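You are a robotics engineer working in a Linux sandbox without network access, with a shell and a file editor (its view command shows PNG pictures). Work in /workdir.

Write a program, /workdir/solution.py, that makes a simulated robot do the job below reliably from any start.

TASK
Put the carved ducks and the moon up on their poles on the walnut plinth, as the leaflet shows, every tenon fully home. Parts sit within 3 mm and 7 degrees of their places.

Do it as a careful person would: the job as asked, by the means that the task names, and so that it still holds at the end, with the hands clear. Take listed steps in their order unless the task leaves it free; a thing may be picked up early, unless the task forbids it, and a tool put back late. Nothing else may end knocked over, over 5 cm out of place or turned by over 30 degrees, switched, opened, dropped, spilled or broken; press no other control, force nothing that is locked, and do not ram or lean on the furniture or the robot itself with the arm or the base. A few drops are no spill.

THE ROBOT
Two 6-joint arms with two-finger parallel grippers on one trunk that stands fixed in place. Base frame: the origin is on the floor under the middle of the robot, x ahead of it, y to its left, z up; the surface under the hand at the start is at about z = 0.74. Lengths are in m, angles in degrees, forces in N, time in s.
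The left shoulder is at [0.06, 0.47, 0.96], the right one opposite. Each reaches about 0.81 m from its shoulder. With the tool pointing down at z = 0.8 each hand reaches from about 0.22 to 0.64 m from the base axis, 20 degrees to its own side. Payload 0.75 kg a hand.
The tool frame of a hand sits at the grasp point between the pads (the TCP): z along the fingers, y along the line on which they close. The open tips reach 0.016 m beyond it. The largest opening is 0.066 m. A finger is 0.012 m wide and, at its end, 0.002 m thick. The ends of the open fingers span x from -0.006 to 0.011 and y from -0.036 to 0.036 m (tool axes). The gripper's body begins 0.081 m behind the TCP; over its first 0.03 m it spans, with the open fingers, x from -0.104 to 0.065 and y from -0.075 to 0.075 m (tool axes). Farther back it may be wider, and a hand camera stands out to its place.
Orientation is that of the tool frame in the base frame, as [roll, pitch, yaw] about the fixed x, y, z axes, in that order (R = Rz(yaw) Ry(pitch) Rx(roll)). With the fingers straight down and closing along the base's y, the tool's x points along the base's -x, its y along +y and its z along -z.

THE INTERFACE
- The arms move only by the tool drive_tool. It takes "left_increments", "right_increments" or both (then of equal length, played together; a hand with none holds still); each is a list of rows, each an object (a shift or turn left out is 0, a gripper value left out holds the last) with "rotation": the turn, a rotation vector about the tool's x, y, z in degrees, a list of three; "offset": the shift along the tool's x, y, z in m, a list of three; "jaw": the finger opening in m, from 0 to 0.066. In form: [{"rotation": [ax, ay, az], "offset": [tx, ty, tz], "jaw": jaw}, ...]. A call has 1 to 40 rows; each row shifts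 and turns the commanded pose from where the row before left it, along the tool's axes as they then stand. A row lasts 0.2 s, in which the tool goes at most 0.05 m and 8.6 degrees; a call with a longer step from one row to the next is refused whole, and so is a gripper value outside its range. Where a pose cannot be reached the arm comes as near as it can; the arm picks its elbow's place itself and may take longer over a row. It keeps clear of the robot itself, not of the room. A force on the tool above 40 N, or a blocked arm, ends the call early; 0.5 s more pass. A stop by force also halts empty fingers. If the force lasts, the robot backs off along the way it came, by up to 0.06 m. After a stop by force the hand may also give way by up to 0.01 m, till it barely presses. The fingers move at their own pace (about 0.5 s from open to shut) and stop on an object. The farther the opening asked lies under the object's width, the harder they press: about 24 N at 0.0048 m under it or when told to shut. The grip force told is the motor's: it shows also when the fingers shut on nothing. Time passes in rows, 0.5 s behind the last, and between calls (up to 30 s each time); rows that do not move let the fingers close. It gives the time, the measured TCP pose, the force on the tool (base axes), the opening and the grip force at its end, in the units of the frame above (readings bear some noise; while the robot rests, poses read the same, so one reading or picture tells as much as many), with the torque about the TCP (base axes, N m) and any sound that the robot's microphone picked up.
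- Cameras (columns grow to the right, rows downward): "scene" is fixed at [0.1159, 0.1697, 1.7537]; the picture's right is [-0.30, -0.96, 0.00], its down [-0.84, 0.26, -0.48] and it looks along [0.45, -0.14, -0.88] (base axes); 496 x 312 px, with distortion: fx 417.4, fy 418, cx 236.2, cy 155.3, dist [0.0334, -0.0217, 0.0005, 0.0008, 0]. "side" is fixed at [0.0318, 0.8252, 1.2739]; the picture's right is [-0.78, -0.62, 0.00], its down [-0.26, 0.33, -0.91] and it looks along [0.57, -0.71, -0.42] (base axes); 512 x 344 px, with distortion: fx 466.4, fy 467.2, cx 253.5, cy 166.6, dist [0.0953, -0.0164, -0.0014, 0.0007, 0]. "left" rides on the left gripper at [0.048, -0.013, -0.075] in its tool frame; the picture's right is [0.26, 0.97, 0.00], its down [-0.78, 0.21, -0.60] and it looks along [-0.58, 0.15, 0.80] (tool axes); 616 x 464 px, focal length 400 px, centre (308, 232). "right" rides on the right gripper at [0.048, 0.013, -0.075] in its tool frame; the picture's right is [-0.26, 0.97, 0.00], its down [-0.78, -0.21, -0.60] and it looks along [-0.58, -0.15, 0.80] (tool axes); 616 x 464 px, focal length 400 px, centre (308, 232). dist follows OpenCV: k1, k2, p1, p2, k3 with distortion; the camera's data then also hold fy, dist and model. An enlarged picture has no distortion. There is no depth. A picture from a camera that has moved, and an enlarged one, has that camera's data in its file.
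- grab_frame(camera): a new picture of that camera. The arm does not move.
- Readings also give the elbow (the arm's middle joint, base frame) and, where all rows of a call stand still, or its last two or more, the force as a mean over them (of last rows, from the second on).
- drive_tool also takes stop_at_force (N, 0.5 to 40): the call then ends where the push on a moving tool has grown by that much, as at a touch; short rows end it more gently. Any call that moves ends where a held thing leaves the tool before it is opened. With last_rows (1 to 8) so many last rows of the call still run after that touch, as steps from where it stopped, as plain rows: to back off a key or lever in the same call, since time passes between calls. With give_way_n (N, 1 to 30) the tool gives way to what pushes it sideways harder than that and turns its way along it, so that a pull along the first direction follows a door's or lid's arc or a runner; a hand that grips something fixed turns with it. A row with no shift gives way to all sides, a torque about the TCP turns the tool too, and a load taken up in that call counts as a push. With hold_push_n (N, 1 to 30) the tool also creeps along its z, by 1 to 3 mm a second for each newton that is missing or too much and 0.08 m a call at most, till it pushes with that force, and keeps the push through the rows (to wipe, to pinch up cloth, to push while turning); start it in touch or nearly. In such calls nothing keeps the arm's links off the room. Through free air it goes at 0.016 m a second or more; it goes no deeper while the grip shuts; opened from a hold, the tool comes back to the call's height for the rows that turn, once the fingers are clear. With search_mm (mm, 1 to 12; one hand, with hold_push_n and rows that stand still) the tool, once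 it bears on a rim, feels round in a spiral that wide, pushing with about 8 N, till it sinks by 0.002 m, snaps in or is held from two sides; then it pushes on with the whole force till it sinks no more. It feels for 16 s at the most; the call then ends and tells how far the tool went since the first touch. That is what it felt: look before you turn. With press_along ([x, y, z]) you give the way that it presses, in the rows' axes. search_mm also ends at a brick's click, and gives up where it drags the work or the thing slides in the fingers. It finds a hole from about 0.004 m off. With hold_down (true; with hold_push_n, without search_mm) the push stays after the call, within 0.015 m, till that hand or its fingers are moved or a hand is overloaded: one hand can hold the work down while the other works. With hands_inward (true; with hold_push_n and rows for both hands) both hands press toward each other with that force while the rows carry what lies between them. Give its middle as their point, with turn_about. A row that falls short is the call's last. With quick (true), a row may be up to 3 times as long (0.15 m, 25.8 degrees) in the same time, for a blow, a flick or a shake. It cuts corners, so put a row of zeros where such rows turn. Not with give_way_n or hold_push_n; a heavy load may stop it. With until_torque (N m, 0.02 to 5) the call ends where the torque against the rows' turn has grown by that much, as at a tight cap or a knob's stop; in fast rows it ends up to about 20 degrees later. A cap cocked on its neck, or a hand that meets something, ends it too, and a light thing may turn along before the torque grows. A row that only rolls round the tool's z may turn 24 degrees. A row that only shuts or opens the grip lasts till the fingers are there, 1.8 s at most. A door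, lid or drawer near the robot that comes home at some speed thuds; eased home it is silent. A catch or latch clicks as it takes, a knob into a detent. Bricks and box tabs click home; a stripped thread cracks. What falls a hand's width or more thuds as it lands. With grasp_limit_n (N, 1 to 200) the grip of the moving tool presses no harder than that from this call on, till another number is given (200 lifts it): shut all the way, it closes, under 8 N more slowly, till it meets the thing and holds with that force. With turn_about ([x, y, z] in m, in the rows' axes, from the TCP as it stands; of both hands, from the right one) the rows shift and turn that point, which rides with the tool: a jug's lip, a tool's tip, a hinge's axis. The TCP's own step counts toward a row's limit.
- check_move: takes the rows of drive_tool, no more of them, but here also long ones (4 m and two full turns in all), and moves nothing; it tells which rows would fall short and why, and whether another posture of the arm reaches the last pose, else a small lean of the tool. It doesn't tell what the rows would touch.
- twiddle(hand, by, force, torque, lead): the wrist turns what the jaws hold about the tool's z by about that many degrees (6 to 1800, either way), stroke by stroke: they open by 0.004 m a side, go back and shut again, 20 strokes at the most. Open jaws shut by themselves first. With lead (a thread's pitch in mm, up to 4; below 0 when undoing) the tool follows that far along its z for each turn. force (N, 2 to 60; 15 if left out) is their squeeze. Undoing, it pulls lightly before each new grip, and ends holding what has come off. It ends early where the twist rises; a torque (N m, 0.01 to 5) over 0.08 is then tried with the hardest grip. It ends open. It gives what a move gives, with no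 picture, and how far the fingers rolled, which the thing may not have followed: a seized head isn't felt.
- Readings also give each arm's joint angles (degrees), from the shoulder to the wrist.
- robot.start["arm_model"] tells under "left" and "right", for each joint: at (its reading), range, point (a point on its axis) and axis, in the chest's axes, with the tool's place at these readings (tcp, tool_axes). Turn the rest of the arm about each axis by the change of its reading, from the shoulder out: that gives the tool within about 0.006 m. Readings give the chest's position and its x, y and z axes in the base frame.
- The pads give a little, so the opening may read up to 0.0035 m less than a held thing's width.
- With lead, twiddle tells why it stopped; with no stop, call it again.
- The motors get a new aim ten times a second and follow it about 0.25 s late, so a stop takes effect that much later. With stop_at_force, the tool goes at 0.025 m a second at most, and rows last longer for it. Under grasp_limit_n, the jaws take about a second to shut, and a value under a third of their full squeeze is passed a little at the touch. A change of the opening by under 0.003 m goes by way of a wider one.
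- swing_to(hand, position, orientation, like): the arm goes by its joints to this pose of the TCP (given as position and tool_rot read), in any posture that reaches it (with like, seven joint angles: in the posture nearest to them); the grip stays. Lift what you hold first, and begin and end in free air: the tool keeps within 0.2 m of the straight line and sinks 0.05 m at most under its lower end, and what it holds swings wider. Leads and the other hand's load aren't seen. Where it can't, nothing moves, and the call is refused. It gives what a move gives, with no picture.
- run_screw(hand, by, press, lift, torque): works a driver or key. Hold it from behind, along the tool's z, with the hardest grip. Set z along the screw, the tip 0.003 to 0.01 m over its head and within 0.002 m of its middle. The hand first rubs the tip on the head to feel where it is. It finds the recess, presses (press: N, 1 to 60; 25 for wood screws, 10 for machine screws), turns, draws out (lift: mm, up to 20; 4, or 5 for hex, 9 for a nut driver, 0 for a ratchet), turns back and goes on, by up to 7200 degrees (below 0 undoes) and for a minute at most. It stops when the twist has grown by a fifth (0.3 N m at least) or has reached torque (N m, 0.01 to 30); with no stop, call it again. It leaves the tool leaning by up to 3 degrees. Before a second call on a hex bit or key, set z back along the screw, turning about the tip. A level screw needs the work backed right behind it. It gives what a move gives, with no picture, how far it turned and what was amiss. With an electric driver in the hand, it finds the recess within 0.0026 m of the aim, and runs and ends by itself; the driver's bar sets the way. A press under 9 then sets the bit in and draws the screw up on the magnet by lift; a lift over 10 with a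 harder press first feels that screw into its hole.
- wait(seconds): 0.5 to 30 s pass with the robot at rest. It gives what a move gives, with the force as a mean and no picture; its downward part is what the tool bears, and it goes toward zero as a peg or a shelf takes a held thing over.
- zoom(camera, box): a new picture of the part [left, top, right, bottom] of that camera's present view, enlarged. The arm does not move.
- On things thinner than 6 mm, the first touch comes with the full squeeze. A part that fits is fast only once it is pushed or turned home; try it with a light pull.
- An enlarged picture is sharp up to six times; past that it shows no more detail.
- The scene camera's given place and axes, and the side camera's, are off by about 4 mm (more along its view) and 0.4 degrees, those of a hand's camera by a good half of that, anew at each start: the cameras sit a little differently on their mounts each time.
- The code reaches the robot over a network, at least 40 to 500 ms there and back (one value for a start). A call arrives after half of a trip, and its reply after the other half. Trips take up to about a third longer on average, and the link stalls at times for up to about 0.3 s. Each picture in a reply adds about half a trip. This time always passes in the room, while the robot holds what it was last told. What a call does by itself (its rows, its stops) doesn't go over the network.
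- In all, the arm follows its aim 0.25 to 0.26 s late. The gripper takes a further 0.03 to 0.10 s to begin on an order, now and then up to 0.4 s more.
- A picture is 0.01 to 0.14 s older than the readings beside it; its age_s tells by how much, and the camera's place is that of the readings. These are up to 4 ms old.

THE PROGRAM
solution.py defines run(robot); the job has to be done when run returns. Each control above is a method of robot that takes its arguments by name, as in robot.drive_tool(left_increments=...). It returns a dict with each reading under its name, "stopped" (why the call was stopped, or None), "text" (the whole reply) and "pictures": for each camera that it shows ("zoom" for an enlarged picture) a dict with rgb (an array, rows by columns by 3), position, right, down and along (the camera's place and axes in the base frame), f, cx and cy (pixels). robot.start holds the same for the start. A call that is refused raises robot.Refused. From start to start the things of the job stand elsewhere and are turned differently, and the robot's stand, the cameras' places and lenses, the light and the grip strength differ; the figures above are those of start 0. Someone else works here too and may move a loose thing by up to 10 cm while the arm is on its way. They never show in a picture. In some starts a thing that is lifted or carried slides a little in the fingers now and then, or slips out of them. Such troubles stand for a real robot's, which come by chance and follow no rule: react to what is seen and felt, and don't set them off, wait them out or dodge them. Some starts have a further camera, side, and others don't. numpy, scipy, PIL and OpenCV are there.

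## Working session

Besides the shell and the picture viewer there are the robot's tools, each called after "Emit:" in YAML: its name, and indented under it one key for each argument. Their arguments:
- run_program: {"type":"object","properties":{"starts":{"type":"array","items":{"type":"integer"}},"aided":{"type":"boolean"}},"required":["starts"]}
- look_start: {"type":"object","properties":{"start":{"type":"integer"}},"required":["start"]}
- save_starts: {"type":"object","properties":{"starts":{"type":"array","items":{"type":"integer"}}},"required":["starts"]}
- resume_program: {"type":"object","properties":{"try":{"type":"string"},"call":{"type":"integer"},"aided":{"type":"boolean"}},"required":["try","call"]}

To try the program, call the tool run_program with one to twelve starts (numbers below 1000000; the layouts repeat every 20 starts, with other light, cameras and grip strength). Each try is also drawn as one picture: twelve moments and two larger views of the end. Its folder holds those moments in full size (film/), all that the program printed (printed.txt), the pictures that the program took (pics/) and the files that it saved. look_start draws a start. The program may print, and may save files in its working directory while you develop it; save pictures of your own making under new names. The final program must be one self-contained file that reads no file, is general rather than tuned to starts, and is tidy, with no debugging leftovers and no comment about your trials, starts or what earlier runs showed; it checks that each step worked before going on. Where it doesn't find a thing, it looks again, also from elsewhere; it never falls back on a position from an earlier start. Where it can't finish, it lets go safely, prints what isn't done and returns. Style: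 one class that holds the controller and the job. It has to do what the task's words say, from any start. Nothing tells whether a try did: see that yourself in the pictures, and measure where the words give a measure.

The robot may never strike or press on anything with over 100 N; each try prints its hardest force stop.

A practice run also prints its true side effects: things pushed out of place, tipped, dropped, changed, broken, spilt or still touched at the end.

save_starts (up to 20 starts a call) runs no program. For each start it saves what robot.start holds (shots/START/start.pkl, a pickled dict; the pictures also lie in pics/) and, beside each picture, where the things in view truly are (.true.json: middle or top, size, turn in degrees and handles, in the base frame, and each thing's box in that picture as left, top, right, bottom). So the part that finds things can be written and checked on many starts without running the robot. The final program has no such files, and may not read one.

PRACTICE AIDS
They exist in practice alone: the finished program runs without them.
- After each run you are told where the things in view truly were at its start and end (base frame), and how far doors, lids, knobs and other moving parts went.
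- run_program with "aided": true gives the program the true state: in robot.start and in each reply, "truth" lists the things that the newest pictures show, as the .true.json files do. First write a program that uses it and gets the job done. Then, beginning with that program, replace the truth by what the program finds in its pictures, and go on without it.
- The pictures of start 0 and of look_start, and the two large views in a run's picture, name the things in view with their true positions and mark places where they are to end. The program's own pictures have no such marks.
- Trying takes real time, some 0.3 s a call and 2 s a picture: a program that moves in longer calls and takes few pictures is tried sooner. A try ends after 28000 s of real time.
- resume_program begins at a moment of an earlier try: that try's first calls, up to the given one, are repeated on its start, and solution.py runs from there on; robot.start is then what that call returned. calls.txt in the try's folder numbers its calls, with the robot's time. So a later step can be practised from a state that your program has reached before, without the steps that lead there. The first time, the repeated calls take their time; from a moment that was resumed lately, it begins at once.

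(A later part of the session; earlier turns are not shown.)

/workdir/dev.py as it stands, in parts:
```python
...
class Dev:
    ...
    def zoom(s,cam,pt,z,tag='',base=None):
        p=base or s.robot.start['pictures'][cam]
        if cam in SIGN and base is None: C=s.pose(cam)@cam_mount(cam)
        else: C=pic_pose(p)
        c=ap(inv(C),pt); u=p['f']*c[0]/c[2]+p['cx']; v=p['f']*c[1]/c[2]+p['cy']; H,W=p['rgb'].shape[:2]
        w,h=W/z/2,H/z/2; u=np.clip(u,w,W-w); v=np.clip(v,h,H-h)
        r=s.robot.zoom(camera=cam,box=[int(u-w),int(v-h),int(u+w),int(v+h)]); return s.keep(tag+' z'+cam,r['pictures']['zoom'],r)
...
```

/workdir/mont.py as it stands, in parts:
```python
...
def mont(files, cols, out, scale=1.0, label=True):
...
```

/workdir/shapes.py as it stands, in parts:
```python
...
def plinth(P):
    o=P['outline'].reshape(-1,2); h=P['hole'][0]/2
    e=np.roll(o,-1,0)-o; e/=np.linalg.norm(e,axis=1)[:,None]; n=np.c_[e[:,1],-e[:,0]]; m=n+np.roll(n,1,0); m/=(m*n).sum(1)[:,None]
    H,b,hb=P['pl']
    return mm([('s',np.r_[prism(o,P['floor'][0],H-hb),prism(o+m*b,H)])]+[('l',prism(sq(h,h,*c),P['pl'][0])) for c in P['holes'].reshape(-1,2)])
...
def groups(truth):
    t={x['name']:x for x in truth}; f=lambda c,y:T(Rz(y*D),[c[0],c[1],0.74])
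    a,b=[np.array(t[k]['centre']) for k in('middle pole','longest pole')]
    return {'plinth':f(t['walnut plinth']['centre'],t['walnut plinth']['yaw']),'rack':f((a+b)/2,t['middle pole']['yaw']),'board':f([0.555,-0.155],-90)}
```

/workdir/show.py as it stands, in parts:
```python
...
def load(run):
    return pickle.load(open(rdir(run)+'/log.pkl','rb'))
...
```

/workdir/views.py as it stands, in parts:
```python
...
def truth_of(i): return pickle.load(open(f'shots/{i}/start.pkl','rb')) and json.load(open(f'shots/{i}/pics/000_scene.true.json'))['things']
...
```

View /workdir/tmp/a.png

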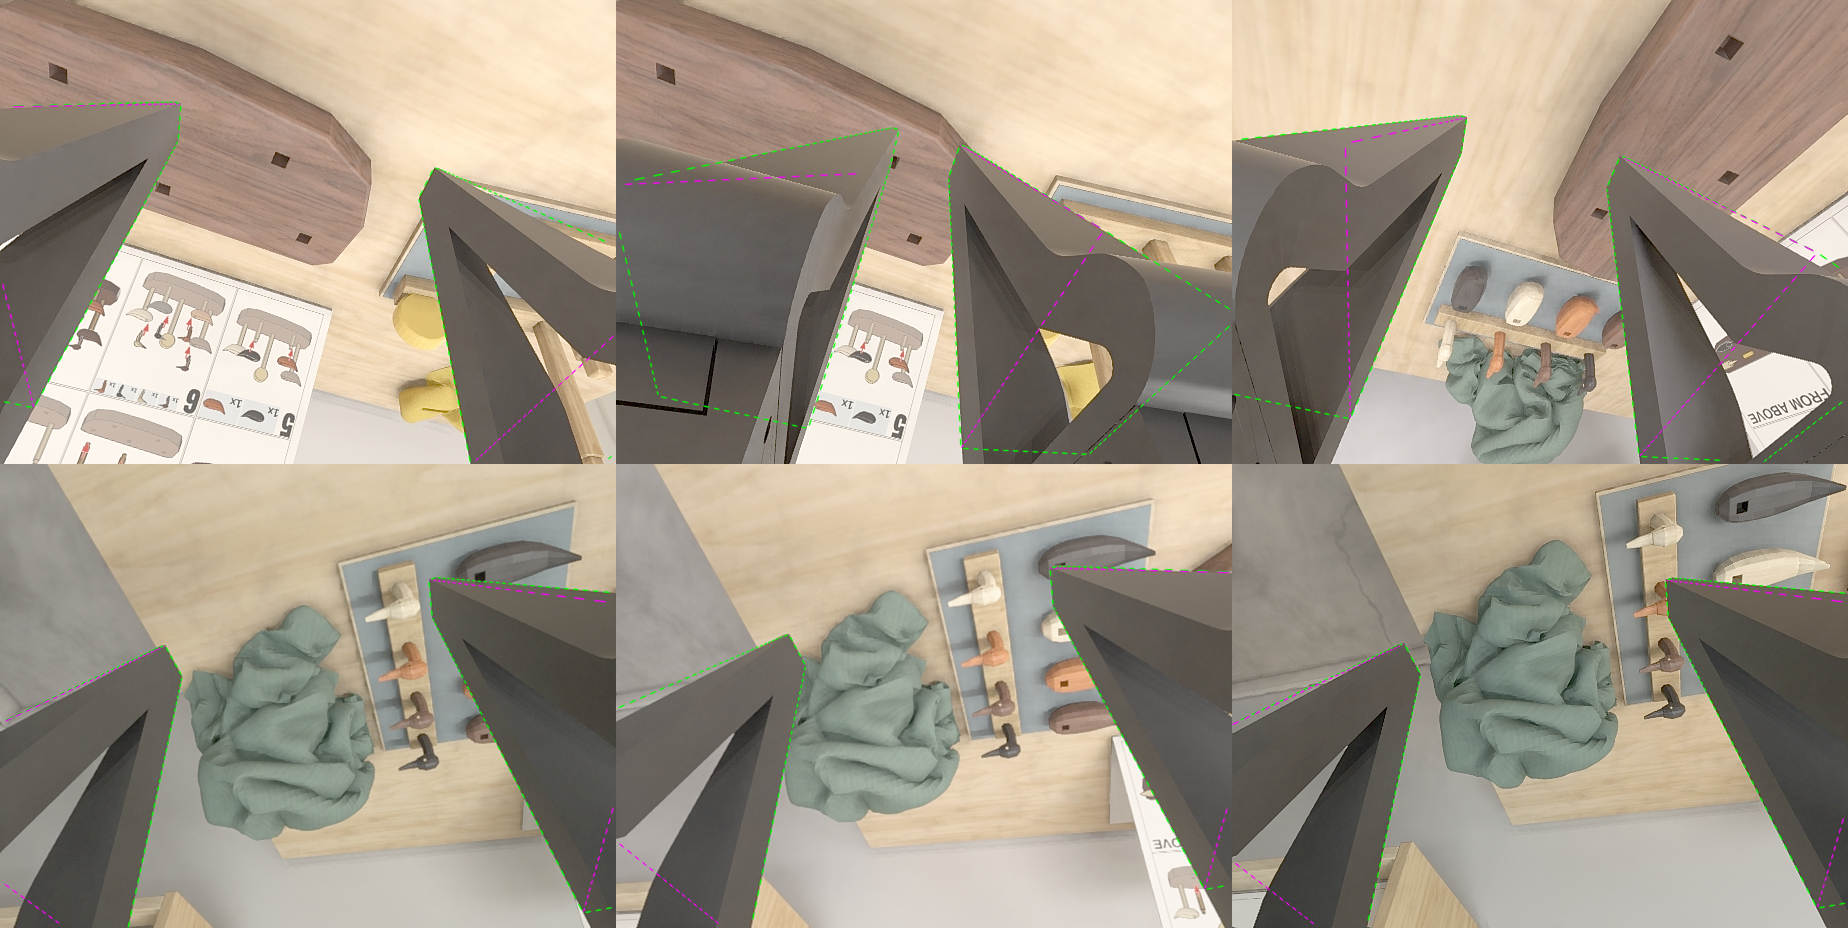

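```bash
cd /workdir; df -h . | tail -1; mkdir -p src; cat > src/a_geometry.py <<'E'
"""Puts the carved ducks and the moon up on their poles on the walnut plinth.

Edge models of all things are fitted to the camera pictures.  One Kalman filter joins these fits
and so follows the things, the cameras, the arms' joint errors and each part's seat in the fingers.
"""
from functools import lru_cache
from itertools import product
from types import SimpleNamespace as Record

import cv2
import numpy as np
from numpy.lib.stride_tricks import sliding_window_view
from scipy.optimize import linear_sum_assignment
from scipy.spatial import ConvexHull
from scipy.spatial.transform import Rotation

MM = 0.001
DEG = np.pi / 180
UP = np.array([0.0, 0.0, 1.0])
TABLE_HEIGHT = 0.74


# ---------------------------------------------------------------- rigid motions

def turn(vector):
    return cv2.Rodrigues(np.asarray(vector, float))[0]


def turn_of(matrix):
    return Rotation.from_matrix(matrix[:3, :3]).as_rotvec()


def pose(rotation=None, position=(0, 0, 0)):
    matrix = np.eye(4)
    if rotation is not None:
        matrix[:3, :3] = rotation
    matrix[:3, 3] = position
    return matrix


def spot(x=0, y=0, z=0, yaw=0):
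    """An upright pose, given in millimetres and degrees."""
    return pose(turn(UP * yaw * DEG), np.array([x, y, z]) * MM)


def inverse(matrix):
    return pose(matrix[:3, :3].T, -matrix[:3, :3].T @ matrix[:3, 3])


def carry(matrix, points):
    return np.asarray(points) @ matrix[:3, :3].T + matrix[:3, 3]


def nudge(twist):
    return pose(turn(twist[3:]), twist[:3])


def twist_of(matrix):
    return np.r_[matrix[:3, 3], turn_of(matrix)]


def shifted(matrix, offset):
    return pose(matrix[:3, :3], matrix[:3, 3] + offset)


def adjoint(matrix):
    rotation, result = matrix[:3, :3], np.zeros((6, 6))
    result[:3, :3] = result[3:, 3:] = rotation
    result[:3, 3:] = np.cross(matrix[:3, 3], rotation.T).T
    return result


def spread(millimetres, degrees):
    """The covariance of a pose; each argument is one deviation or one for each axis."""
    return np.diag(np.r_[np.ones(3) * millimetres * MM, np.ones(3) * degrees * DEG] ** 2)


def unit(vectors):
    return vectors / (np.linalg.norm(vectors, axis=-1, keepdims=True) + 1e-12)


def line(start, end, step=0.02, swing=5 * DEG):
    """The poses along the straight way from start (left out) to end."""
    shift, rotation = end[:3, 3] - start[:3, 3], turn_of(inverse(start) @ end)
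    count = int(np.ceil(max(np.linalg.norm(shift) / step, np.linalg.norm(rotation) / swing, 1e-6)))
    return [pose(start[:3, :3] @ turn(rotation * share), start[:3, 3] + shift * share)
            for share in np.arange(1, count + 1) / count]


def attitude(heading, tilt, lean=0, roll=0):
    """Fingers tilted from straight down toward a heading, with the camera on their underside."""
    return (turn(UP * heading * DEG) @ turn([0, np.pi - tilt * DEG, 0])
            @ turn([lean * DEG, 0, 0]) @ turn(UP * roll * DEG))


# ---------------------------------------------------------------- the arms

HANDS = {'left': -1, 'right': 1}
OTHER = {'left': 'right', 'right': 'left'}
UPPER_ARM, ELBOW_BEND, FOREARM, HAND_LENGTH = np.hypot(0.3, 0.06), np.arctan2(0.06, 0.3), 0.3, 0.2
JOINT_RANGE = np.array([[-175, 175], [-104, 70], [2, 178], [-175, 175], [-105, 126], [-175, 175]]) * DEG
OPEN = 0.066


def shoulder_of(hand):
    return np.array([0.06, -0.47 * HANDS[hand], 0.96])


def arm_links(hand, joints):
    """The poses of upper arm, forearm and tool, and the joints' axes as twists."""
    side, pitch = HANDS[hand], np.array([0.0, 1.0, 0.0])
    waist = turn(UP * side * joints[0])
    upper = pose(waist @ turn(pitch * (joints[1] + ELBOW_BEND)), shoulder_of(hand))
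    fore = pose(waist @ turn(pitch * (joints[1] + joints[2])) @ turn(UP * side * joints[3]),
                carry(upper, UP * UPPER_ARM))
    wrist = carry(fore, UP * FOREARM)
    rotation = fore[:3, :3] @ turn(pitch * joints[4]) @ turn(UP * side * joints[5])
    axes = np.array([UP * side, waist[:, 1], waist[:, 1], fore[:3, 2] * side, fore[:3, 1], rotation[:, 2] * side])
    points = np.array([upper[:3, 3], upper[:3, 3], fore[:3, 3], wrist, wrist, wrist])
    return Record(upper=upper, fore=fore, tool=pose(rotation, wrist + rotation[:, 2] * HAND_LENGTH),
                  axes=np.c_[np.cross(points, axes), axes].T)


def postures(hand, tool):
    """The joint angles, none to two sets, that bring the hand to this pose."""
    side, wrist = HANDS[hand], carry(tool, -UP * HAND_LENGTH) - shoulder_of(hand)
    cosine = (wrist @ wrist - UPPER_ARM ** 2 - FOREARM ** 2) / (2 * UPPER_ARM * FOREARM)
    if abs(cosine) >= 1:
        return []
    heading, bend = np.arctan2(wrist[1], wrist[0]), np.arccos(cosine)
    rise = (np.arctan2(np.hypot(wrist[0], wrist[1]), wrist[2])
            - np.arctan2(FOREARM * np.sin(bend), UPPER_ARM + FOREARM * cosine))
    rest = (turn(UP * heading) @ turn([0, rise + bend, 0])).T @ tool[:3, :3]
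    sets = [np.array([side * heading, rise - ELBOW_BEND, bend + ELBOW_BEND,
                      side * np.arctan2(flip * rest[1, 2], flip * rest[0, 2]),
                      flip * np.arccos(np.clip(rest[2, 2], -1, 1)),
                      side * np.arctan2(flip * rest[2, 1], -flip * rest[2, 0])]) for flip in (1, -1)]
    return [joints for joints in sets if np.all((joints > JOINT_RANGE[:, 0]) & (joints < JOINT_RANGE[:, 1]))]


def camera_pose(picture):
    left, _, right = np.linalg.svd(np.c_[picture['right'], picture['down'], picture['along']])
    return pose(left @ right, picture['position'])


E
cat > src/b_shapes.py <<'E'
# ---------------------------------------------------------------- shapes (drawn in millimetres)

def shape(solids, outlines=(), step=3.0):
    """Convex solids and lines on level faces, cut into short edges that know their two faces."""
    solids = [np.asarray(points, float) * MM for points in solids]
    planes, edges = [], []
    for owner, points in enumerate(solids):
        hull = ConvexHull(points)
        faces = hull.equations
        planes.append(faces[np.unique(np.round(faces * [1, 1, 1, 100], 3), axis=0, return_index=True)[1]])
        edges += [(*points[np.delete(hull.simplices[i], k)], faces[i, :3], faces[j, :3], owner)
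                  for i, near in enumerate(hull.neighbors) for k, j in enumerate(near)
                  if j > i and faces[i, :3] @ faces[j, :3] < 0.9999]
    for points, facing in outlines:
        edges += [(a * MM, b * MM, UP * facing, UP * facing, -1) for a, b in zip(points, np.roll(points, 1, 0))]
    start, end, first, second, owners = map(np.array, zip(*edges))
    counts = np.maximum(np.round(np.linalg.norm(end - start, axis=1) / (step * MM)), 1).astype(int)
    index = np.repeat(np.arange(len(edges)), counts)
    span = ((end - start) / counts[:, None])[index]
    middle = start[index] + span * np.concatenate([np.arange(count) + 0.5 for count in counts])[:, None]
    first, second, owners = first[index], second[index], owners[index]
    keep = np.ones(len(index), bool)
    for face, other in ((first, second), (second, first)):
        probe = middle + unit(face * (face * other).sum(1)[:, None] - other) * 0.6 * MM + face * 0.1 * MM
        for owner, faces in enumerate(planes):
            keep &= (depth_to(faces, probe) > 0) | (owners == owner) | (owners < 0)
    centres = np.array([(points.min(0) + points.max(0)) / 2 for points in solids])
    return Record(middle=middle[keep], span=span[keep], first=first[keep], second=second[keep],
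                  drawn=owners[keep] < 0, planes=planes, centres=centres, corners=np.vstack(solids),
                  radii=np.array([np.linalg.norm(p - c, axis=1).max() for p, c in zip(solids, centres)]))


def depth_to(planes, points):
    """How far points lie outside a convex solid, at the least; negative inside."""
    return (points @ planes[:, :3].T + planes[:, 3]).max(1)


def hidden_by(form, eye, points, margin):
    """Which points the shape hides from the eye; all in the shape's frame."""
    rays = eye - points
    lengths = np.linalg.norm(rays, axis=1)
    rays = rays / lengths[:, None]
    offsets = form.centres[:, None] - points
    along = np.clip((offsets * rays).sum(2), 0, lengths)
    near = np.linalg.norm(offsets - along[..., None] * rays, axis=2) < form.radii[:, None] + margin
    hidden = np.zeros(len(points), bool)
    for planes, chosen in zip(form.planes, near):
        if chosen.any():
            rate = rays[chosen] @ planes[:, :3].T + 1e-12
            reach = (margin - points[chosen] @ planes[:, :3].T - planes[:, 3]) / rate
            enter = np.maximum(np.where(rate < 0, reach, -9).max(1), 0)
            leave = np.minimum(np.where(rate > 0, reach, 9).min(1), lengths[chosen])
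            hidden[chosen] |= leave - enter > 0.8 * MM
    return hidden


def gap_between(one, one_pose, other, other_pose, most=0.03):
    """The free room between two shapes, counted up to the given length."""
    for a, b, into in ((one, other, inverse(other_pose) @ one_pose), (other, one, inverse(one_pose) @ other_pose)):
        apart = np.linalg.norm(carry(into, a.centres) - b.centres[:, None], axis=2) - a.radii
        near = np.nonzero(apart.min(1) - b.radii < most)[0]
        if len(near):
            points = carry(into, np.r_[a.middle, a.corners])
            most = min([most] + [depth_to(b.planes[k], points).min() for k in near])
    return most


def prism(outline, *heights):
    return np.array([[x, y, z] for z in heights for x, y in outline], float)


def oblong(half_x, half_y, x=0, y=0):
    return np.array([[-half_x, -half_y], [half_x, -half_y], [half_x, half_y], [-half_x, half_y]]) + [x, y]


def box(xs, ys, zs):
    return np.array(list(product(xs, ys, zs)), float)


def tenon(half, root, tip, x=0):
    shank = tip - 2 * np.sign(tip - root)
    return np.r_[prism(oblong(half, half, x), root, shank), prism(oblong(half - 1.5, half - 1.5, x), tip)]


PLINTH_TOP, RACK_TOP, RAIL_TOP, MAT_TOP = 37, 25, 23, 9
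POLE_TENON, HEAD_TENON = 14, 12
HOLES = {'back left': (-115, 35), 'back middle': (0, 35), 'back right': (115, 35),
         'front left': (-72, -29), 'front right': (72, -29)}
POLE_LENGTHS = {'shortest pole': 45, 'short pole': 70, 'middle pole': 95, 'long pole': 120, 'longest pole': 145}
RACK_SLOTS = {'shortest pole': (65, -50), 'middle pole': (0, -50), 'short pole': (-65, -50),
              'long pole': (-65, 50), 'longest pole': (0, 50), 'moon': (65, 50)}
BOARD_ROWS = (-96, -32, 32, 96)
BODY_MORTISE = 5.0
NECK_SEAT = (28.7, 0, 28.1)


def plinth_shape():
    rim = np.array([[-133.8, 64.2], [129.4, 64.2], [147.4, 55.1], [152.2, 8.8], [139.1, -32.6], [99.9, -56.0],
                    [0.6, -63.8], [-93.6, -58.1], [-138.0, -35.8], [-152.0, 1.7], [-149.1, 53.7]])
    inward = unit(np.roll(rim, -1, 0) - rim)[:, ::-1] * [1, -1]
    mitre = inward + np.roll(inward, 1, 0)
    top = rim + 1.4 * mitre / (mitre * inward).sum(1)[:, None]
    return shape([np.r_[prism(rim, 0, PLINTH_TOP - 0.8), prism(top, PLINTH_TOP)]],
                 [(prism(oblong(5.15, 5.15, *hole), PLINTH_TOP), 1) for hole in HOLES.values()], step=7)


def rack_shape():
    return shape([prism(oblong(95, 80), 0, 8)] + [prism(oblong(85, 16, 0, y), 8, RACK_TOP) for y in (-50, 50)],
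                 [(prism(oblong(92, 77), MAT_TOP), 1)], step=7)


def board_shape():
    return shape([prism(oblong(100, 127.5), 0, 8), prism(oblong(16, 115, 50), 8, RAIL_TOP)],
                 [(prism(oblong(97, 124.5), MAT_TOP), 1)], step=7)


def pole_shape(length):
    section = [(sx * x, sy * y) for sx, sy in product((-1, 1), repeat=2) for x, y in ((8, 5.5), (5.5, 8))]
    return shape([prism(section, 0, length), tenon(5, 0, -POLE_TENON), tenon(5, length, length + POLE_TENON)])


def moon_shape():
    radius, half, centre = 25.75, 8.8, 23.25
    foot = np.arccos(centre / radius)
    return shape([[(r * np.sin(angle), side * y, centre - r * np.cos(angle) if 0 < k < 26 else 0)
                   for k, angle in enumerate(np.linspace(foot, 2 * np.pi - foot, 27))
                   for side in (-1, 1) for r, y in ((radius - 2.3, half), (radius, half - 1.45))]],
                 [(prism(oblong(5.15, 5.15), 0), -1)])


def body_shape():
    """The breast points along x; the origin is the middle of the underside."""
    ribs = [(45.7, 12.7, 23.0, 5.0), (38.7, 7.2, 28.3, 11.2), (30.8, 3.0, 29.5, 14.1), (18.7, 0, 29.4, 15.6),
            (1.4, 0, 28.3, 15.5), (-11.3, 0.6, 27.0, 14.0), (-23.8, 8.4, 26.4, 10.9), (-36.0, 21.4, 31.5, 6.0),
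            (-45.3, 33.6, 37.0, 2.0)]
    section = [(0.37, 1), (0.8, 0.9), (1, 0.39), (1, -0.52), (0.78, -0.99), (0.4, -1)]
    rings = [[(x, side * y * half, (low + high + z * (high - low)) / 2) for y, z in section for side in (-1, 1)]
             for x, low, high, half in ribs]
    return shape([np.vstack(rings[:-2]), np.vstack(rings[-3:-1]), np.vstack(rings[-2:])],
                 [(prism(oblong(4.15, 4.15, NECK_SEAT[0]), NECK_SEAT[2]), 1)])


def head_shape():
    """The beak points along x; the origin is the root of the tenon."""
    def ring(fullness):
        angles = np.arange(8) * np.pi / 4
        return zip(*(np.sign(v) * np.abs(v) ** fullness for v in np.round([np.cos(angles), np.sin(angles)], 9)))

    neck = [[(x + 6.8 * c, 6.8 * s, z) for c, s in ring(0.94)] for x, z in ((0, 0), (-2.9, 14.5), (-3.2, 34))]
    skull = [(-12.3, 38.8, 3.0, 3.6), (-6.9, 38.7, 7.4, 8.8), (3.0, 39.8, 7.6, 9.8), (11.9, 40.2, 4.9, 6.4)]
    beak = [(12.0, 39.5, 5.4, 3.1), (23.1, 41.6, 3.7, 2.0), (32.9, 44.7, 2.4, 1.4)]
    lofts = [[(x, s * half, z + c * height) for x, z, half, height in ribs for c, s in ring(0.77)]
             for ribs in (skull, beak)]
    return shape([neck[0] + neck[1], neck[1] + neck[2], *lofts, tenon(4, 0, -HEAD_TENON)])


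@lru_cache(maxsize=None)
def finger_shape(opening):
    wedge = [(-1.2, 0.1, 16), (8.55, 0.1, 16), (-1.2, 2, 16), (8.55, 2, 16),
             (-22, 5.75, -45), (25.5, 5.75, -45), (-18, 28, -45), (21.3, 28, -45)]
    return shape([(np.array(wedge) + [0, opening / 2, 0]) * [1, side, 1] for side in (-1, 1)])


@lru_cache(maxsize=None)
def knuckle_shape(opening):
    profile = [(-24, -45), (-24, -68), (22, -68), (31, -56), (31, -47), (24, -41)]
    return shape([[(x, side * (opening / 2 + y), z) for x, z in profile for y in (5.5, 30)] for side in (-1, 1)],
                 step=8)


def wrist_shape(hand):
    barrel = [(42 * np.cos(angle), 42 * np.sin(angle)) for angle in np.arange(8) * np.pi / 4]
    return shape([np.r_[box((-16, 22), (-75, 75), [-66]), box((-24, 33), (-75, 75), [-92])],
                  box((-35, 30), (-20, 20), (-130, -82)), box((-110, -30), (-21, 21), (-135, -92)),
                  box((40, 69), np.array([-11, 11]) + 13 * HANDS[hand], (-92, -68)), prism(barrel, -125, -225)],
                 step=10)


E
cat > src/c_vision.py <<'E'
# ---------------------------------------------------------------- edges in pictures

def view_of(camera, picture):
    """A picture as brightness and two colour contrasts, all logarithmic so that shade matters little."""
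    light = np.log(cv2.GaussianBlur(picture['rgb'].astype(np.float32), (0, 0), 0.7) + 12)
    mix = np.array([[1 / 3, 1.5, 0.75], [1 / 3, -1.5, 0.75], [1 / 3, 0, -1.5]], np.float32)
    return Record(camera=camera, tones=light @ mix, f=picture['f'], centre=np.array([picture['cx'], picture['cy']]),
                  size=np.array(picture['rgb'].shape[1::-1]), maps={})


def project(view, points):
    return view.f * points[..., :2] / np.maximum(points[..., 2:], 0.01) + view.centre


def outline_of(form, relative, view):
    """The edges of a shape that would show in a view, given its pose in the camera's frame."""
    toward = unit(inverse(relative)[:3, 3] - form.middle)
    one, two = (form.first * toward).sum(1), (form.second * toward).sum(1)
    rim = one * two < 0
    sharp = form.drawn | ((form.first * form.second).sum(1) < np.cos(35 * DEG))
    points = carry(relative, form.middle)
    pixels = project(view, points)
    chosen = np.nonzero((rim | (sharp & (np.minimum(one, two) > 0.1))) & (points[:, 2] > 0.03)
                        & np.all((pixels > 4) & (pixels < view.size - 5), axis=1))[0]
    local, points, pixels, drawn = form.middle[chosen], points[chosen], pixels[chosen], form.drawn[chosen]
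    outward = unit(form.first + form.second)[chosen]
    span = (project(view, carry(relative, local + 0.01 * form.span[chosen])) - pixels) * 100
    normal = unit(span)[:, ::-1] * [1, -1]
    normal *= np.where(((project(view, carry(relative, local + outward * 1e-4)) - pixels) * normal).sum(1) < 0,
                       -1, 1)[:, None]
    length = np.linalg.norm(span, axis=1)
    return Record(local=local, pixels=pixels, span=span, normal=normal, points=points, rim=rim[chosen],
                  scale=view.f / points[:, 2], lifted=local + outward * np.where(drawn, 2, 0.15)[:, None] * MM,
                  weight=np.minimum(length / 10, 1) * np.where(rim[chosen] | drawn, 1, 0.4))


def some_of(edges, chosen):
    return Record(**{key: value[chosen] for key, value in vars(edges).items()})


def pixel_rates(edges, relative, directions):
    """How fast the edges move along picture directions with a twist of their shape."""
    slope = (directions * edges.points[:, :2]).sum(1) / edges.points[:, 2]
    rate = (np.c_[directions, -slope] * edges.scale[:, None]) @ relative[:3, :3]
    return np.c_[rate, np.cross(edges.local, rate)]


def steps_near(view, edges, reach):
    """The offsets and strengths of the four clearest steps of tone across each edge."""
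    offsets = np.arange(-reach - 1.5, reach + 1.51, 0.5)
    across = edges.pixels[:, None] + edges.normal[:, None] * offsets[:, None]
    profile = 0
    for share in (-0.4, -0.2, 0, 0.2, 0.4):
        where = (across + share * edges.span[:, None]).astype(np.float32)
        profile = profile + cv2.remap(view.tones, where, None, cv2.INTER_LINEAR, borderMode=cv2.BORDER_REPLICATE) / 5
    step = np.linalg.norm(profile[:, 4:] - profile[:, :-4], axis=2)
    before, here, after = step[:, :-2], step[:, 1:-1], step[:, 2:]
    peak = np.where((here >= before) & (here > after), here, 0)
    exact = offsets[3:-3] + np.clip((before - after) / np.minimum(before - 2 * here + after, -1e-6), -1, 1) / 4
    best = np.argsort(-peak, axis=1)[:, :4]
    strength = np.take_along_axis(peak, best, 1)
    strength = np.clip((strength - 0.03) / 0.15, 0, 1) * np.sqrt(strength / (strength[:, :1] + 1e-9))
    return np.take_along_axis(exact, best, 1), strength


def edge_maps(view, shrink):
    """For eight directions, how well an edge across them fits at each place of the shrunk picture."""
    if shrink not in view.maps:
        tones = cv2.resize(view.tones, None, fx=1 / shrink, fy=1 / shrink, interpolation=cv2.INTER_AREA)
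        across, down = cv2.Sobel(tones, -1, 1, 0) / 4, cv2.Sobel(tones, -1, 0, 1) / 4
        size = np.sqrt((across ** 2 + down ** 2).sum(2)) + 1e-6
        maps = []
        for angle in np.arange(8) * np.pi / 8:
            part = np.linalg.norm(across * np.cos(angle) + down * np.sin(angle), axis=2)
            fit = (np.minimum(part / 0.25, 1) * (part / size) ** 8).astype(np.float32)
            maps.append(cv2.GaussianBlur(cv2.dilate(fit, np.ones((3, 3))), (0, 0), 1.0))
        view.maps[shrink] = np.array(maps)
    return view.maps[shrink]


def shift_scores(view, shrink, pixels, normals, weights, reach):
    """The mean fit of edges for each shift of up to reach cells."""
    key = (shrink, reach)
    if key not in view.maps:
        padded = np.pad(edge_maps(view, shrink), ((0, 0), (reach, reach), (reach, reach)), constant_values=0.1)
        view.maps[key] = sliding_window_view(padded, (2 * reach + 1,) * 2, axis=(1, 2))
    windows = view.maps[key]
    columns, rows = np.clip(np.round((pixels + 0.5) / shrink - 0.5), 0, np.array(windows.shape[2:0:-1]) - 1).T
    direction = np.round(np.arctan2(normals[:, 1], normals[:, 0]) * 8 / np.pi).astype(int) % 8
    return np.tensordot((weights / weights.sum()).astype(np.float32),
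                        windows[direction, rows.astype(int), columns.astype(int)], 1)


class Unfinished(Exception):
    pass


E
```

```text
/dev/vda        252G  1.7G   80G   3% /
```

```bash
cd /workdir; cat > src/d_filter.py <<'E'
JOINT_PLAY = np.array([0.3, 0.4, 0.5, 0.7, 0.7, 0.7]) * DEG
SEEN = 0.45


class DuckJob:
    """The controller and the job."""

    def __init__(self, robot):
        self.robot = robot
        self.reply = robot.start
        self.frames = {}
        self.state, self.cov = np.zeros(0), np.zeros((0, 0))
        self.chance = np.random.default_rng(0)
        self.lenses = {camera: view_of(camera, picture) for camera, picture in robot.start['pictures'].items()}
        self.wrists = {hand: wrist_shape(hand) for hand in HANDS}
        self.link = shape([box((-38, 38), (-42, 42), (-30, 320))], step=20)
        self.aim = {hand: self.joints(hand) for hand in HANDS}
        self.add('table', None, pose(None, UP * TABLE_HEIGHT), spread([0, 0, 2], 0))
        for camera, picture in robot.start['pictures'].items():
            if camera in HANDS:
                self.add(f'{camera} offsets', None, pose(), np.eye(6) * (2.3 * DEG) ** 2)
                self.add(f'{camera} play', None, pose(), np.diag(JOINT_PLAY ** 2))
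                self.add(camera, None, pose(), spread(0, 0))
                self.add(f'{camera} camera', camera, inverse(self.reading(camera)) @ camera_pose(picture),
                         spread([1.4, 1.4, 3], 0.25))
            else:
                self.add(f'{camera} camera', None, camera_pose(picture), spread([3, 3, 6], 0.35))

    # ------------------------------------------------------------ the filter: a tree of uncertain frames

    def add(self, name, parent, base, cov, form=None):
        size = len(self.state)
        self.frames[name] = Record(parent=parent, base=base, form=form, at=slice(size, size + 6))
        self.state, self.cov = np.r_[self.state, np.zeros(6)], np.pad(self.cov, (0, 6))
        self.cov[size:, size:] = cov

    def reset(self, name, parent, base, cov):
        """Forgets what was known about where a thing is."""
        frame = self.frames[name]
        frame.parent, frame.base = parent, base
        self.state[frame.at], self.cov[frame.at], self.cov[:, frame.at] = 0, 0, 0
        self.cov[frame.at, frame.at] = cov

    def loosen(self, name, millimetres, degrees):
        at = self.frames[name].at
        self.cov[at, at] += spread(millimetres, degrees)

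    def attach(self, name, parent):
        """From now on the thing goes with this parent."""
        frame, change = self.frames[name], np.eye(len(self.state))
        change[frame.at] = self.rates_between(name, parent, self.state)
        frame.base, frame.parent = inverse(self.place(parent)) @ self.place(name), parent
        self.state[frame.at], self.cov = 0, change @ self.cov @ change.T

    def reading(self, hand):
        rotation = Rotation.from_euler('xyz', self.reply[f'{hand}_tool_rot'], degrees=True)
        return pose(rotation.as_matrix(), self.reply[f'{hand}_position'])

    def joints(self, hand):
        """The joint readings, made finer by the reading of the tool's pose."""
        rough = np.delete(self.reply[f'{hand}_joint angles'], 2) * DEG
        links = arm_links(hand, rough)
        rates = adjoint(inverse(links.tool)) @ links.axes
        trust = np.r_[[1 / (0.05 * MM)] * 3, [1 / (0.03 * DEG)] * 3]
        miss = twist_of(inverse(links.tool) @ self.reading(hand))
        return rough + np.linalg.lstsq(np.r_[rates * trust[:, None], np.eye(6) / (0.05 * DEG)],
                                       np.r_[miss * trust, np.zeros(6)], rcond=None)[0]

    def joint_error(self, hand, state):
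        return state[self.frames[f'{hand} offsets'].at] + state[self.frames[f'{hand} play'].at]

    def arm(self, hand, state):
        return arm_links(hand, self.angles[hand] + self.joint_error(hand, state))

    def place(self, name, state=None):
        """The pose of a frame in the base frame."""
        if name is None:
            return pose()
        state, frame = self.state if state is None else state, self.frames[name]
        below = self.arm(name, state).tool if name in HANDS else self.place(frame.parent, state)
        return below @ frame.base @ nudge(state[frame.at])

    def rates(self, name, state):
        """The twist of a frame, in the base frame, for each change of the state."""
        if name is None:
            return np.zeros((6, len(state)))
        rates = self.rates(self.frames[name].parent, state)
        if name in HANDS:
            rates[:, self.frames[f'{name} offsets'].at] = self.arm(name, state).axes
            rates[:, self.frames[f'{name} play'].at] = self.arm(name, state).axes
        rates[:, self.frames[name].at] = adjoint(self.place(name, state))
        return rates

    def rates_between(self, name, other, state):
        return adjoint(inverse(self.place(name, state))) @ (self.rates(name, state) - self.rates(other, state))

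    def doubt(self, name, other):
        """The covariance of a frame's pose against another, along its own axes."""
        rates = self.rates_between(name, other, self.state)
        return rates @ self.cov @ rates.T

    def take_in(self, reply):
        """Keeps the readings; the farther an arm has gone, the less is known of its play."""
        self.reply = reply
        for hand in HANDS:
            before, self.angles[hand] = self.angles[hand], self.joints(hand)
            gone = np.abs(self.angles[hand] - before)
            kept = np.exp(-(gone.sum() / (150 * DEG) + 0.1 * np.minimum(gone / DEG, 1)))
            at = self.frames[f'{hand} play'].at
            self.state[at] *= kept
            self.cov[at] *= kept[:, None]
            self.cov[:, at] *= kept
            self.cov[at, at] += np.diag((1 - kept ** 2) * JOINT_PLAY ** 2)
        return reply

    def things(self):
        return [name for name, frame in self.frames.items() if frame.form]

    def holder(self, name):
        """The hand that carries a thing, or None."""
        return name if name is None or name in HANDS else self.holder(self.frames[name].parent)

    def opening(self, hand):
        return self.reply[f'{hand}_grip_width']

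    # ------------------------------------------------------------ seeing

    def screens(self, camera, state):
        """All that may hide an edge from a camera, as shape, pose and margin."""
        found = [(self.frames[name].form, self.place(name, state), 0) for name in self.things()]
        for hand in HANDS:
            links, width = self.arm(hand, state), round(self.opening(hand) / MM * 2) / 2
            found += [(finger_shape(width), links.tool, (0.5 if hand == camera else 1.5) * MM),
                      (knuckle_shape(width), links.tool, 1.5 * MM)]
            if hand != camera:
                found += [(self.wrists[hand], links.tool, 6 * MM), (self.link, links.fore, 0),
                          (self.link, links.upper, 0)]
        return found

    def edges_of(self, view, names, state):
        """The visible edges of some things; a hand's name stands for its fingertips."""
        camera = self.place(f'{view.camera} camera', state)
        found, places = {}, {name: self.place(name, state) for name in names}
        for name in names:
            form = finger_shape(round(self.opening(name) / MM, 1)) if name in HANDS else self.frames[name].form
            edges = outline_of(form, inverse(camera) @ places[name], view)
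            found[name] = some_of(edges, edges.rim & (edges.local[:, 2] > -0.025)) if name in HANDS else edges
        points = np.vstack([carry(places[name], found[name].lifted) for name in names])
        shown = np.ones(len(points), bool)
        for form, where, margin in [] if view.camera in names else self.screens(view.camera, state):
            back = inverse(where)
            shown[shown] = ~hidden_by(form, carry(back, camera[:3, 3]), carry(back, points[shown]), margin)
        parts = np.split(shown, np.cumsum([len(found[name].weight) for name in names]))
        found = {name: some_of(found[name], part) for name, part in zip(names, parts)}
        return {name: edges for name, edges in found.items() if edges.weight.sum() > 3}

    def guesses(self, view, names, count=3):
        """States, within what the filter allows, at which the things' edges meet the picture's best."""
        camera, found = f'{view.camera} camera', self.edges_of(view, names, self.state)
        if not found:
            return []
        anchor = max(found, key=lambda name: found[name].weight.sum())
        relative = inverse(self.place(camera)) @ self.place(anchor)
        edges = Record(**{key: np.concatenate([vars(part)[key] for part in found.values()])
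                          for key in vars(found[anchor])})
        edges = some_of(edges, np.argsort(-edges.weight * self.chance.uniform(0.3, 1, len(edges.weight)))[:220])
        edges.local = carry(inverse(relative), edges.points)
        rates = self.rates_between(anchor, camera, self.state)
        cov = rates @ self.cov @ rates.T + spread(0.02, 0.02)
        moves = np.stack([pixel_rates(edges, relative, np.tile(way, (len(edges.weight), 1))) for way in np.eye(2)], 1)
        shift = moves.mean(0)
        shift_cov = shift @ cov @ shift.T
        widest = 3.5 * np.sqrt(np.linalg.eigvalsh(shift_cov)[-1])
        gain = cov @ shift.T @ np.linalg.inv(shift_cov)
        rest = cov - gain @ shift @ cov
        warp = np.sqrt(max(np.einsum('nai,ij,naj->', moves, rest, moves) / len(moves), 0))
        if widest < 3 and warp < 1:
            return [self.state]
        shrink = int(np.clip(max(widest / 30, warp / 4) + 0.5, 1, 4))
        reach = int(min(widest / shrink + 2, 50))
        cells = np.moveaxis(np.mgrid[-reach:reach + 1, -reach:reach + 1][::-1], 0, 2) * shrink
        penalty = 0.004 * np.einsum('yxi,ij,yxj->yx', cells, np.linalg.inv(shift_cov + np.eye(2)), cells)
        draws = self.chance.multivariate_normal(np.zeros(6), rest, int(np.clip(8 * (warp / shrink) ** 2, 1, 150)),
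                                                check_valid='ignore')
        draws[0] = 0
        ranked = []
        for twist in draws:
            pixels = project(view, carry(relative @ nudge(twist), edges.local))
            scores = shift_scores(view, shrink, pixels, edges.normal, edges.weight, reach) - penalty
            for _ in range(2):
                row, column = np.unravel_index(scores.argmax(), scores.shape)
                ranked.append((scores[row, column], twist + gain @ cells[row, column], pixels + cells[row, column]))
                scores[max(row - 4, 0):row + 5, max(column - 4, 0):column + 5] = -1
        ranked.sort(key=lambda entry: -entry[0])
        picked = []
        for score, twist, pixels in ranked:
            if len(picked) < count and score > 0.75 * ranked[0][0] and all(
                    np.abs(pixels - other).mean() > 2 * shrink for _, other in picked):
                picked.append((twist, pixels))
        return [self.state + self.cov @ rates.T @ np.linalg.solve(cov, twist) for twist, _ in picked]

    def refine(self, view, names, state, widths=(4, 2, 1, 0.6)):
        """The filter's update by one picture, found by drawing the edges ever closer to its steps."""
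        camera, size = f'{view.camera} camera', len(state)
        information, fit, pulled = np.zeros((size, size)), {}, np.zeros(size)
        for width in widths:
            terms, start = {}, state
            for name, edges in self.edges_of(view, names, state).items():
                relative = inverse(self.place(camera, state)) @ self.place(name, state)
                sigma = np.hypot(width, 0.15 * MM * np.median(edges.scale))
                terms[name] = (edges, sigma, np.c_[pixel_rates(edges, relative, edges.normal), edges.rim],
                               self.rates_between(name, camera, state), *steps_near(view, edges, int(3 * sigma + 3)))
            swell = dict.fromkeys(terms, 0.0)
            for _ in range(4):
                information, pull, fit = np.zeros((size, size)), np.zeros(size), {}
                for name, (edges, sigma, slopes, rates, offsets, strengths) in terms.items():
                    miss = offsets - (slopes @ np.r_[rates @ (state - start), swell[name]])[:, None]
                    likely = strengths * np.exp(-0.5 * (miss / sigma) ** 2)
                    total = likely.sum(1)
                    matched = edges.weight * total / (total + 0.1)
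                    fit[name] = Record(seen=edges.weight.sum(), share=matched.sum() / edges.weight.sum())
                    weighted = slopes.T * matched / (2 * sigma ** 2)
                    normal, right = weighted @ slopes, weighted @ ((likely * offsets).sum(1) / (total + 1e-12))
                    normal[6, 6] += 1 / (0.2 ** 2 + (0.06 * MM * np.median(edges.scale)) ** 2)
                    reduced = normal[:6, :6] - np.outer(normal[6, :6], normal[6, :6]) / normal[6, 6]
                    soften = np.linalg.inv(np.eye(6) + reduced @ spread(0.08, 0.08))
                    swell[name] = (right[6] - normal[6, :6] @ rates @ (state - start)) / normal[6, 6]
                    information += rates.T @ soften @ reduced @ rates
                    pull += rates.T @ soften @ (right[:6] - normal[6, :6] * right[6] / normal[6, 6])
                pulled = np.linalg.solve(np.eye(size) + information @ self.cov,
                                         pull + information @ (start - self.state))
                state = self.state + self.cov @ pulled
        seen = sum(part.seen for part in fit.values())
        share = sum(part.seen * part.share for part in fit.values()) / max(seen, 1)
        return Record(state=state, information=information, fit=fit, share=share,
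                      score=(share - 0.3) * seen - 0.25 * pulled @ self.cov @ pulled)

    def measure(self, view, names):
        """Updates the filter with things that move together; tells how well each one in view fits."""
        tries = [self.refine(view, names, state) for state in self.guesses(view, names)]
        if not tries:
            return {}
        best = max(tries, key=lambda result: result.score)
        good = [name for name, part in best.fit.items() if part.share > SEEN]
        if good and best.score > 0:
            final = self.refine(view, good, best.state, (0.6,))
            cov = np.linalg.solve(np.eye(len(self.state)) + self.cov @ final.information, self.cov)
            self.state, self.cov = final.state, (cov + cov.T) / 2
        return {name: part.share * (best.score > 0) for name, part in best.fit.items()}

    def study(self, view):
        """Measures all that a picture shows: first what stands, then what the hands carry."""
        shares = {}
        for holder in (None, *HANDS):
            names = [name for name in self.things() if self.holder(name) == holder]
            shares.update(self.measure(view, names) if names else {})
        return shares

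    def picture(self, camera, around=None, radius=0.1):
        """A new view, enlarged as far as a ball around a point allows."""
        lens = self.lenses[camera]
        corner, size = np.zeros(2), lens.size
        if around is not None:
            point = carry(inverse(self.place(f'{camera} camera')), around)
            size = lens.size * np.clip(2 * radius * lens.f / max(point[2], 0.03) / lens.size[1], 1 / 6, 1)
            corner = np.clip(project(lens, point) - size / 2, 0, lens.size - size)
        reply = self.robot.zoom(camera=camera, box=[int(value) for value in np.r_[corner, corner + size]])
        return view_of(camera, reply['pictures']['zoom'])

    def sweep(self, view, name, places, stride):
        """Of the given level poses, each shifted by up to half a stride, those that fit the view best."""
        camera, form, ranked = self.place(f'{view.camera} camera'), self.frames[name].form, []
        for where in places:
            relative = inverse(camera) @ where
            edges = outline_of(form, relative, view)
            edges = some_of(edges, ~hidden_by(form, inverse(relative)[:3, 3], edges.lifted, 0))
            if edges.weight.sum() < 3:
                continue
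            edges = some_of(edges, slice(None, None, len(edges.weight) // 130 + 1))
            middle = edges.points.mean(0)
            half = 0.55 * stride * view.f / middle[2]
            shrink = int(np.clip(half / 20 + 0.5, 1, 4))
            reach = int(half / shrink / 4 + 1) * 4
            scores = shift_scores(view, shrink, edges.pixels, edges.normal, edges.weight, reach)
            cell = np.array(np.unravel_index(scores.argmax(), scores.shape)[::-1]) - reach
            ray = camera[:3, :3] @ (middle / middle[2] + np.r_[cell * shrink / view.f, 0])
            old = carry(camera, middle)
            new = camera[:3, 3] + ray * (old[2] - camera[2, 3]) / ray[2]
            ranked.append((scores.max() * min(len(edges.weight) / 60, 1), shifted(where, new - old)))
        return [where for _, where in sorted(ranked, key=lambda entry: -entry[0])[:5]]

    def locate(self, view, name, places, stride):
        """Searches a view for a thing that stands upright; if it is found, the filter takes it from there."""
        frame, table = self.frames[name], inverse(self.place('table'))
        before = (frame.parent, frame.base, self.state.copy(), self.cov.copy())
        found = []
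        for where in self.sweep(view, name, places, stride):
            self.reset(name, 'table', table @ where, spread([8, 8, 0.5], [0.1, 0.1, 4]))
            found += [(self.refine(view, [name], state), where) for state in self.guesses(view, [name], 1)]
        found = [(result.score, where) for result, where in found if result.share > SEEN + 0.1]
        if found:
            where = max(found, key=lambda entry: entry[0])[1]
            self.reset(name, 'table', table @ where, spread([8, 8, 0.5], [0.1, 0.1, 4]))
            if self.measure(view, [name]).get(name, 0) > SEEN:
                return True
        frame.parent, frame.base, self.state, self.cov = before
        return False

E
python3 - <<'E'
import re
s=open('/workdir/src/d_filter.py').read()
s=s.replace("        self.aim = {hand: self.joints(hand) for hand in HANDS}\n","        self.angles = {hand: self.joints(hand) for hand in HANDS}\n        self.aim = dict(self.angles)\n")
open('/workdir/src/d_filter.py','w').write(s)
E
cat > mk.sh <<'E'
#!/bin/bash
cd /workdir; cat src/[a-z]_*.py > core.py
E
chmod +x mk.sh; ./mk.sh
cat > dbg.py <<'E'
import numpy as np, cv2
def overlay(job,view,rgb,names=None,scale=1,gamma=0.75,state=None,text=''):
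    im=cv2.resize((255*(rgb/255.)**gamma).astype(np.uint8),None,fx=scale,fy=scale,interpolation=cv2.INTER_CUBIC)
    for n,S in job.edges_of(view,names or job.things(),job.state if state is None else state).items():
        for uv,t,s in zip(S.pixels,S.span*0.22,S.rim):
            c=(uv+0.5)*scale-0.5
            cv2.line(im,tuple(int(v) for v in (c-t*scale)*8),tuple(int(v) for v in(c+t*scale)*8),(0,255,0) if s else (255,0,255),1,cv2.LINE_AA,3)
    if text: cv2.putText(im,text,(4,14),0,0.45,(0,0,0),3); cv2.putText(im,text,(4,14),0,0.45,(255,255,0))
    return im
E
cat > t1.py <<'E'
import sys,pickle,time
from core import *; from dbg import overlay; from show import load; from mont import mont
from views import truth_of
import shapes
np.set_printoptions(precision=2,suppress=True,linewidth=200)
def undist(p,z=1.6):
    K=np.array([[p['f'],0,p['cx']],[0,p['fy'],p['cy']],[0,0,1]]); K2=np.array([[p['f']*z,0,p['cx']*z],[0,p['f']*z,p['cy']*z],[0,0,1]])
    H,W=p['rgb'].shape[:2]; m=cv2.initUndistortRectifyMap(K,np.array(p['dist']),None,K2,(int(W*z),int(H*z)),cv2.CV_32FC1)
    return dict(p,rgb=cv2.remap(p['rgb'],*m,cv2.INTER_CUBIC),f=p['f']*z,cx=p['cx']*z,cy=p['cy']*z)
ims=[]
for st in map(int,sys.argv[1:]):
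    s=pickle.load(open(f'shots/{st}/start.pkl','rb')); j=DuckJob(Record(start=s)); G=shapes.groups(truth_of(st))
    for h in HANDS: print(h,j.measure(view_of(h,s['pictures'][h]),[h]),j.state[j.frames[h+' camera'].at]*1000)
    p=undist(s['pictures']['scene']); v=view_of('scene',p)
    for n,f in(('plinth',plinth_shape()),('board',board_shape()),('rack',rack_shape())):
        t=time.time(); j.add(n,'table',spot(0,0,-500),spread(0,0),f)
        ok=j.locate(v,n,[spot(x,y,740,a) for x in(400,550,700) for y in range(-450,601,150) for a in range(-120,-59,6)],0.15)
        print(st,n,ok,twist_of(inverse(G[n])@j.place(n))*[1000,1000,1000,57,57,57],round(time.time()-t,1))
    ims.append(overlay(j,v,p['rgb']))
mont(ims,2,'tmp/a.png')
E
python3 t1.py 0 1 6 13
```

```text
left {'left': np.float64(0.9049232534394498)} [ 0.67  1.91 -1.66 -6.87 -0.23 -0.32]
right {'right': np.float64(0.9044516804698848)} [ 0.84 -1.07 -1.09 -2.74  0.86  1.35]
0 plinth True [ 5.4   8.42 -0.21  0.   -0.01  0.43] 2.3
0 board True [ 9.17 10.19 -0.27 -0.01  0.01  0.18] 1.9
0 rack True [ 3.18 10.51 -0.53  0.   -0.   -0.59] 1.4
left {'left': np.float64(0.9071848529191261)} [-0.12 -2.1   3.37 -0.79  0.37 -1.41]
right {'right': np.float64(0.9032423044434822)} [ 2.21 -1.67  1.55 -2.82  3.    1.85]
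1 plinth True [-2.08  1.77 -0.16 -0.01 -0.    0.23] 1.1
1 board True [ 5.32  3.34 -0.92  0.    0.03  0.  ] 1.0
1 rack True [-1.44  2.69 -0.31  0.01 -0.    0.13] 0.8
left {'left': np.float64(0.8999450876895538)} [-0.29 -0.32 -1.23  0.86  0.    0.82]
right {'right': np.float64(0.9052784226047882)} [ 2.04 -0.88 -5.86  0.47  3.3   5.07]
6 plinth True [ 0.94 -4.33  0.23  0.   -0.   -0.12] 1.0
6 board True [ 2.43 -1.19 -0.37 -0.03 -0.01  0.06] 1.2
6 rack True [ 2.47 -2.06  0.1  -0.01  0.01 -0.07] 1.3
left {'left': np.float64(0.9057789024797462)} [-0.01 -2.05  1.73  0.14  1.62 -3.93]
right {'right': np.float64(0.903832712466417)} [ 2.64 -0.94 -5.67  0.18  2.83  0.35]
13 plinth True [-2.61 -1.76 -1.01  0.   -0.   -0.4 ] 1.3
13 board True [ 0.37 -0.04 -0.19 -0.02  0.01 -0.05] 1.4
13 rack False [ 410.   -560.   -501.08    0.      0.     89.54] 1.1
```

```bash
cd /workdir; cat > src/e_motion.py <<'E'
    # ------------------------------------------------------------ moving

    def drive(self, hand, path, jaw=None, **options):
        """Takes the arm's aim through a list of joint angles, one to a row."""
        for first in range(0, len(path), 40):
            chunk = path[first:first + 40]
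            tools = [arm_links(hand, joints).tool for joints in [self.aim[hand], *chunk]]
            steps = [inverse(a) @ b for a, b in zip(tools, tools[1:])]
            rows = [{'offset': step[:3, 3].tolist(), 'rotation': (turn_of(step) / DEG).tolist()} for step in steps]
            if jaw is not None:
                rows[0]['jaw'] = jaw
            self.take_in(self.robot.drive_tool(**{f'{hand}_increments': rows}, **options))
            self.aim[hand] = chunk[-1]
            if self.reply['stopped']:
                self.aim[hand] = self.angles[hand]
                return False
        return True

    def steps(self, hand, stations, step=0.03):
        """Joint angles, a row apart, from the arm's aim through some stations."""
        path, start = [], self.aim[hand]
        for end in stations:
            change = np.abs(end - start)
            count = int(max(change @ [0.8, 0.8, 0.5, 0.2, 0.2, 0] / step, change.sum() / (8 * DEG))) + 1
            path += [start + (end - start) * share for share in np.arange(1, count + 1) / count]
            start = end
        return path

    def solve(self, hand, tool, like=None):
        """The joint readings at which the hand truly has this pose, nearest to the given ones."""
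        like, error = self.angles[hand] if like is None else like, self.joint_error(hand, self.state)
        return min((joints - error for joints in postures(hand, tool)), default=None,
                   key=lambda joints: np.abs(joints - like).sum())

E
./mk.sh
cat > solution.py <<'E'
import sys; sys.path.insert(0,'/workdir')
from core import *
np.set_printoptions(precision=2,suppress=True,linewidth=200)
def run(robot):
    j=DuckJob(robot); h='left'
    r=robot.zoom(camera='left',box=[0,0,616,464]); print(list(r.keys()),r['pictures']['zoom']['rgb'].shape,r['pictures']['zoom']['f'],r['pictures']['zoom']['cx'])
    print([k for k in robot.grab_frame(camera='left')])
    j.drive('right',j.steps('right',[j.solve('right',pose(attitude(0,0),[0.3,-0.45,1.0]))]))
    rng=np.random.default_rng(1)
    for R,p in((attitude(0,55),[0.56,0.13,0.95]),(attitude(-90,50),[0.56,0.05,0.95])):
        G=pose(R,p); q=j.solve(h,G); print('q',q/DEG)
        j.drive(h,j.steps(h,[q])); print('first',(j.aim[h]-j.angles[h])/DEG)
        up=j.solve(h,shifted(G,UP*.01))-q; s=np.sign(up); print('up',up/DEG)
        for mode in('uni','rev','dither'):
            for k in range(5):
                c=q+rng.normal(0,.25*DEG,6)
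                if mode=='uni': path=[c+s*1.5*DEG]*2+[c+s*DEG*a for a in(1,.6,.3,.1,0)]
                elif mode=='rev': path=[c-s*1.5*DEG]*2+[c-s*DEG*a for a in(1,.6,.3,.1,0)]
                else: path=[c+s*DEG*1.5*(-1)**(i//2)*(1-(i//2)/9) for i in range(18)]+[c]
                j.drive(h,[c]+path[:1] and [c+(path[0]-c)/2]+path)
                E=inverse(arm_links(h,c).tool)@j.reading(h)
                print(mode,(c-j.angles[h])/DEG,(R@E[:3,3])*1000,j.reply['left_contact_force'])
        j.take_in(robot.wait(seconds=10)); print('wait',(c-j.angles[h])/DEG)
        a0=j.angles[h]
        for k in range(10):
            j.drive(h,[j.aim[h]+0.1*DEG]); print('creep',(j.angles[h]-a0)/DEG)
E
```

```text
(no output)
```

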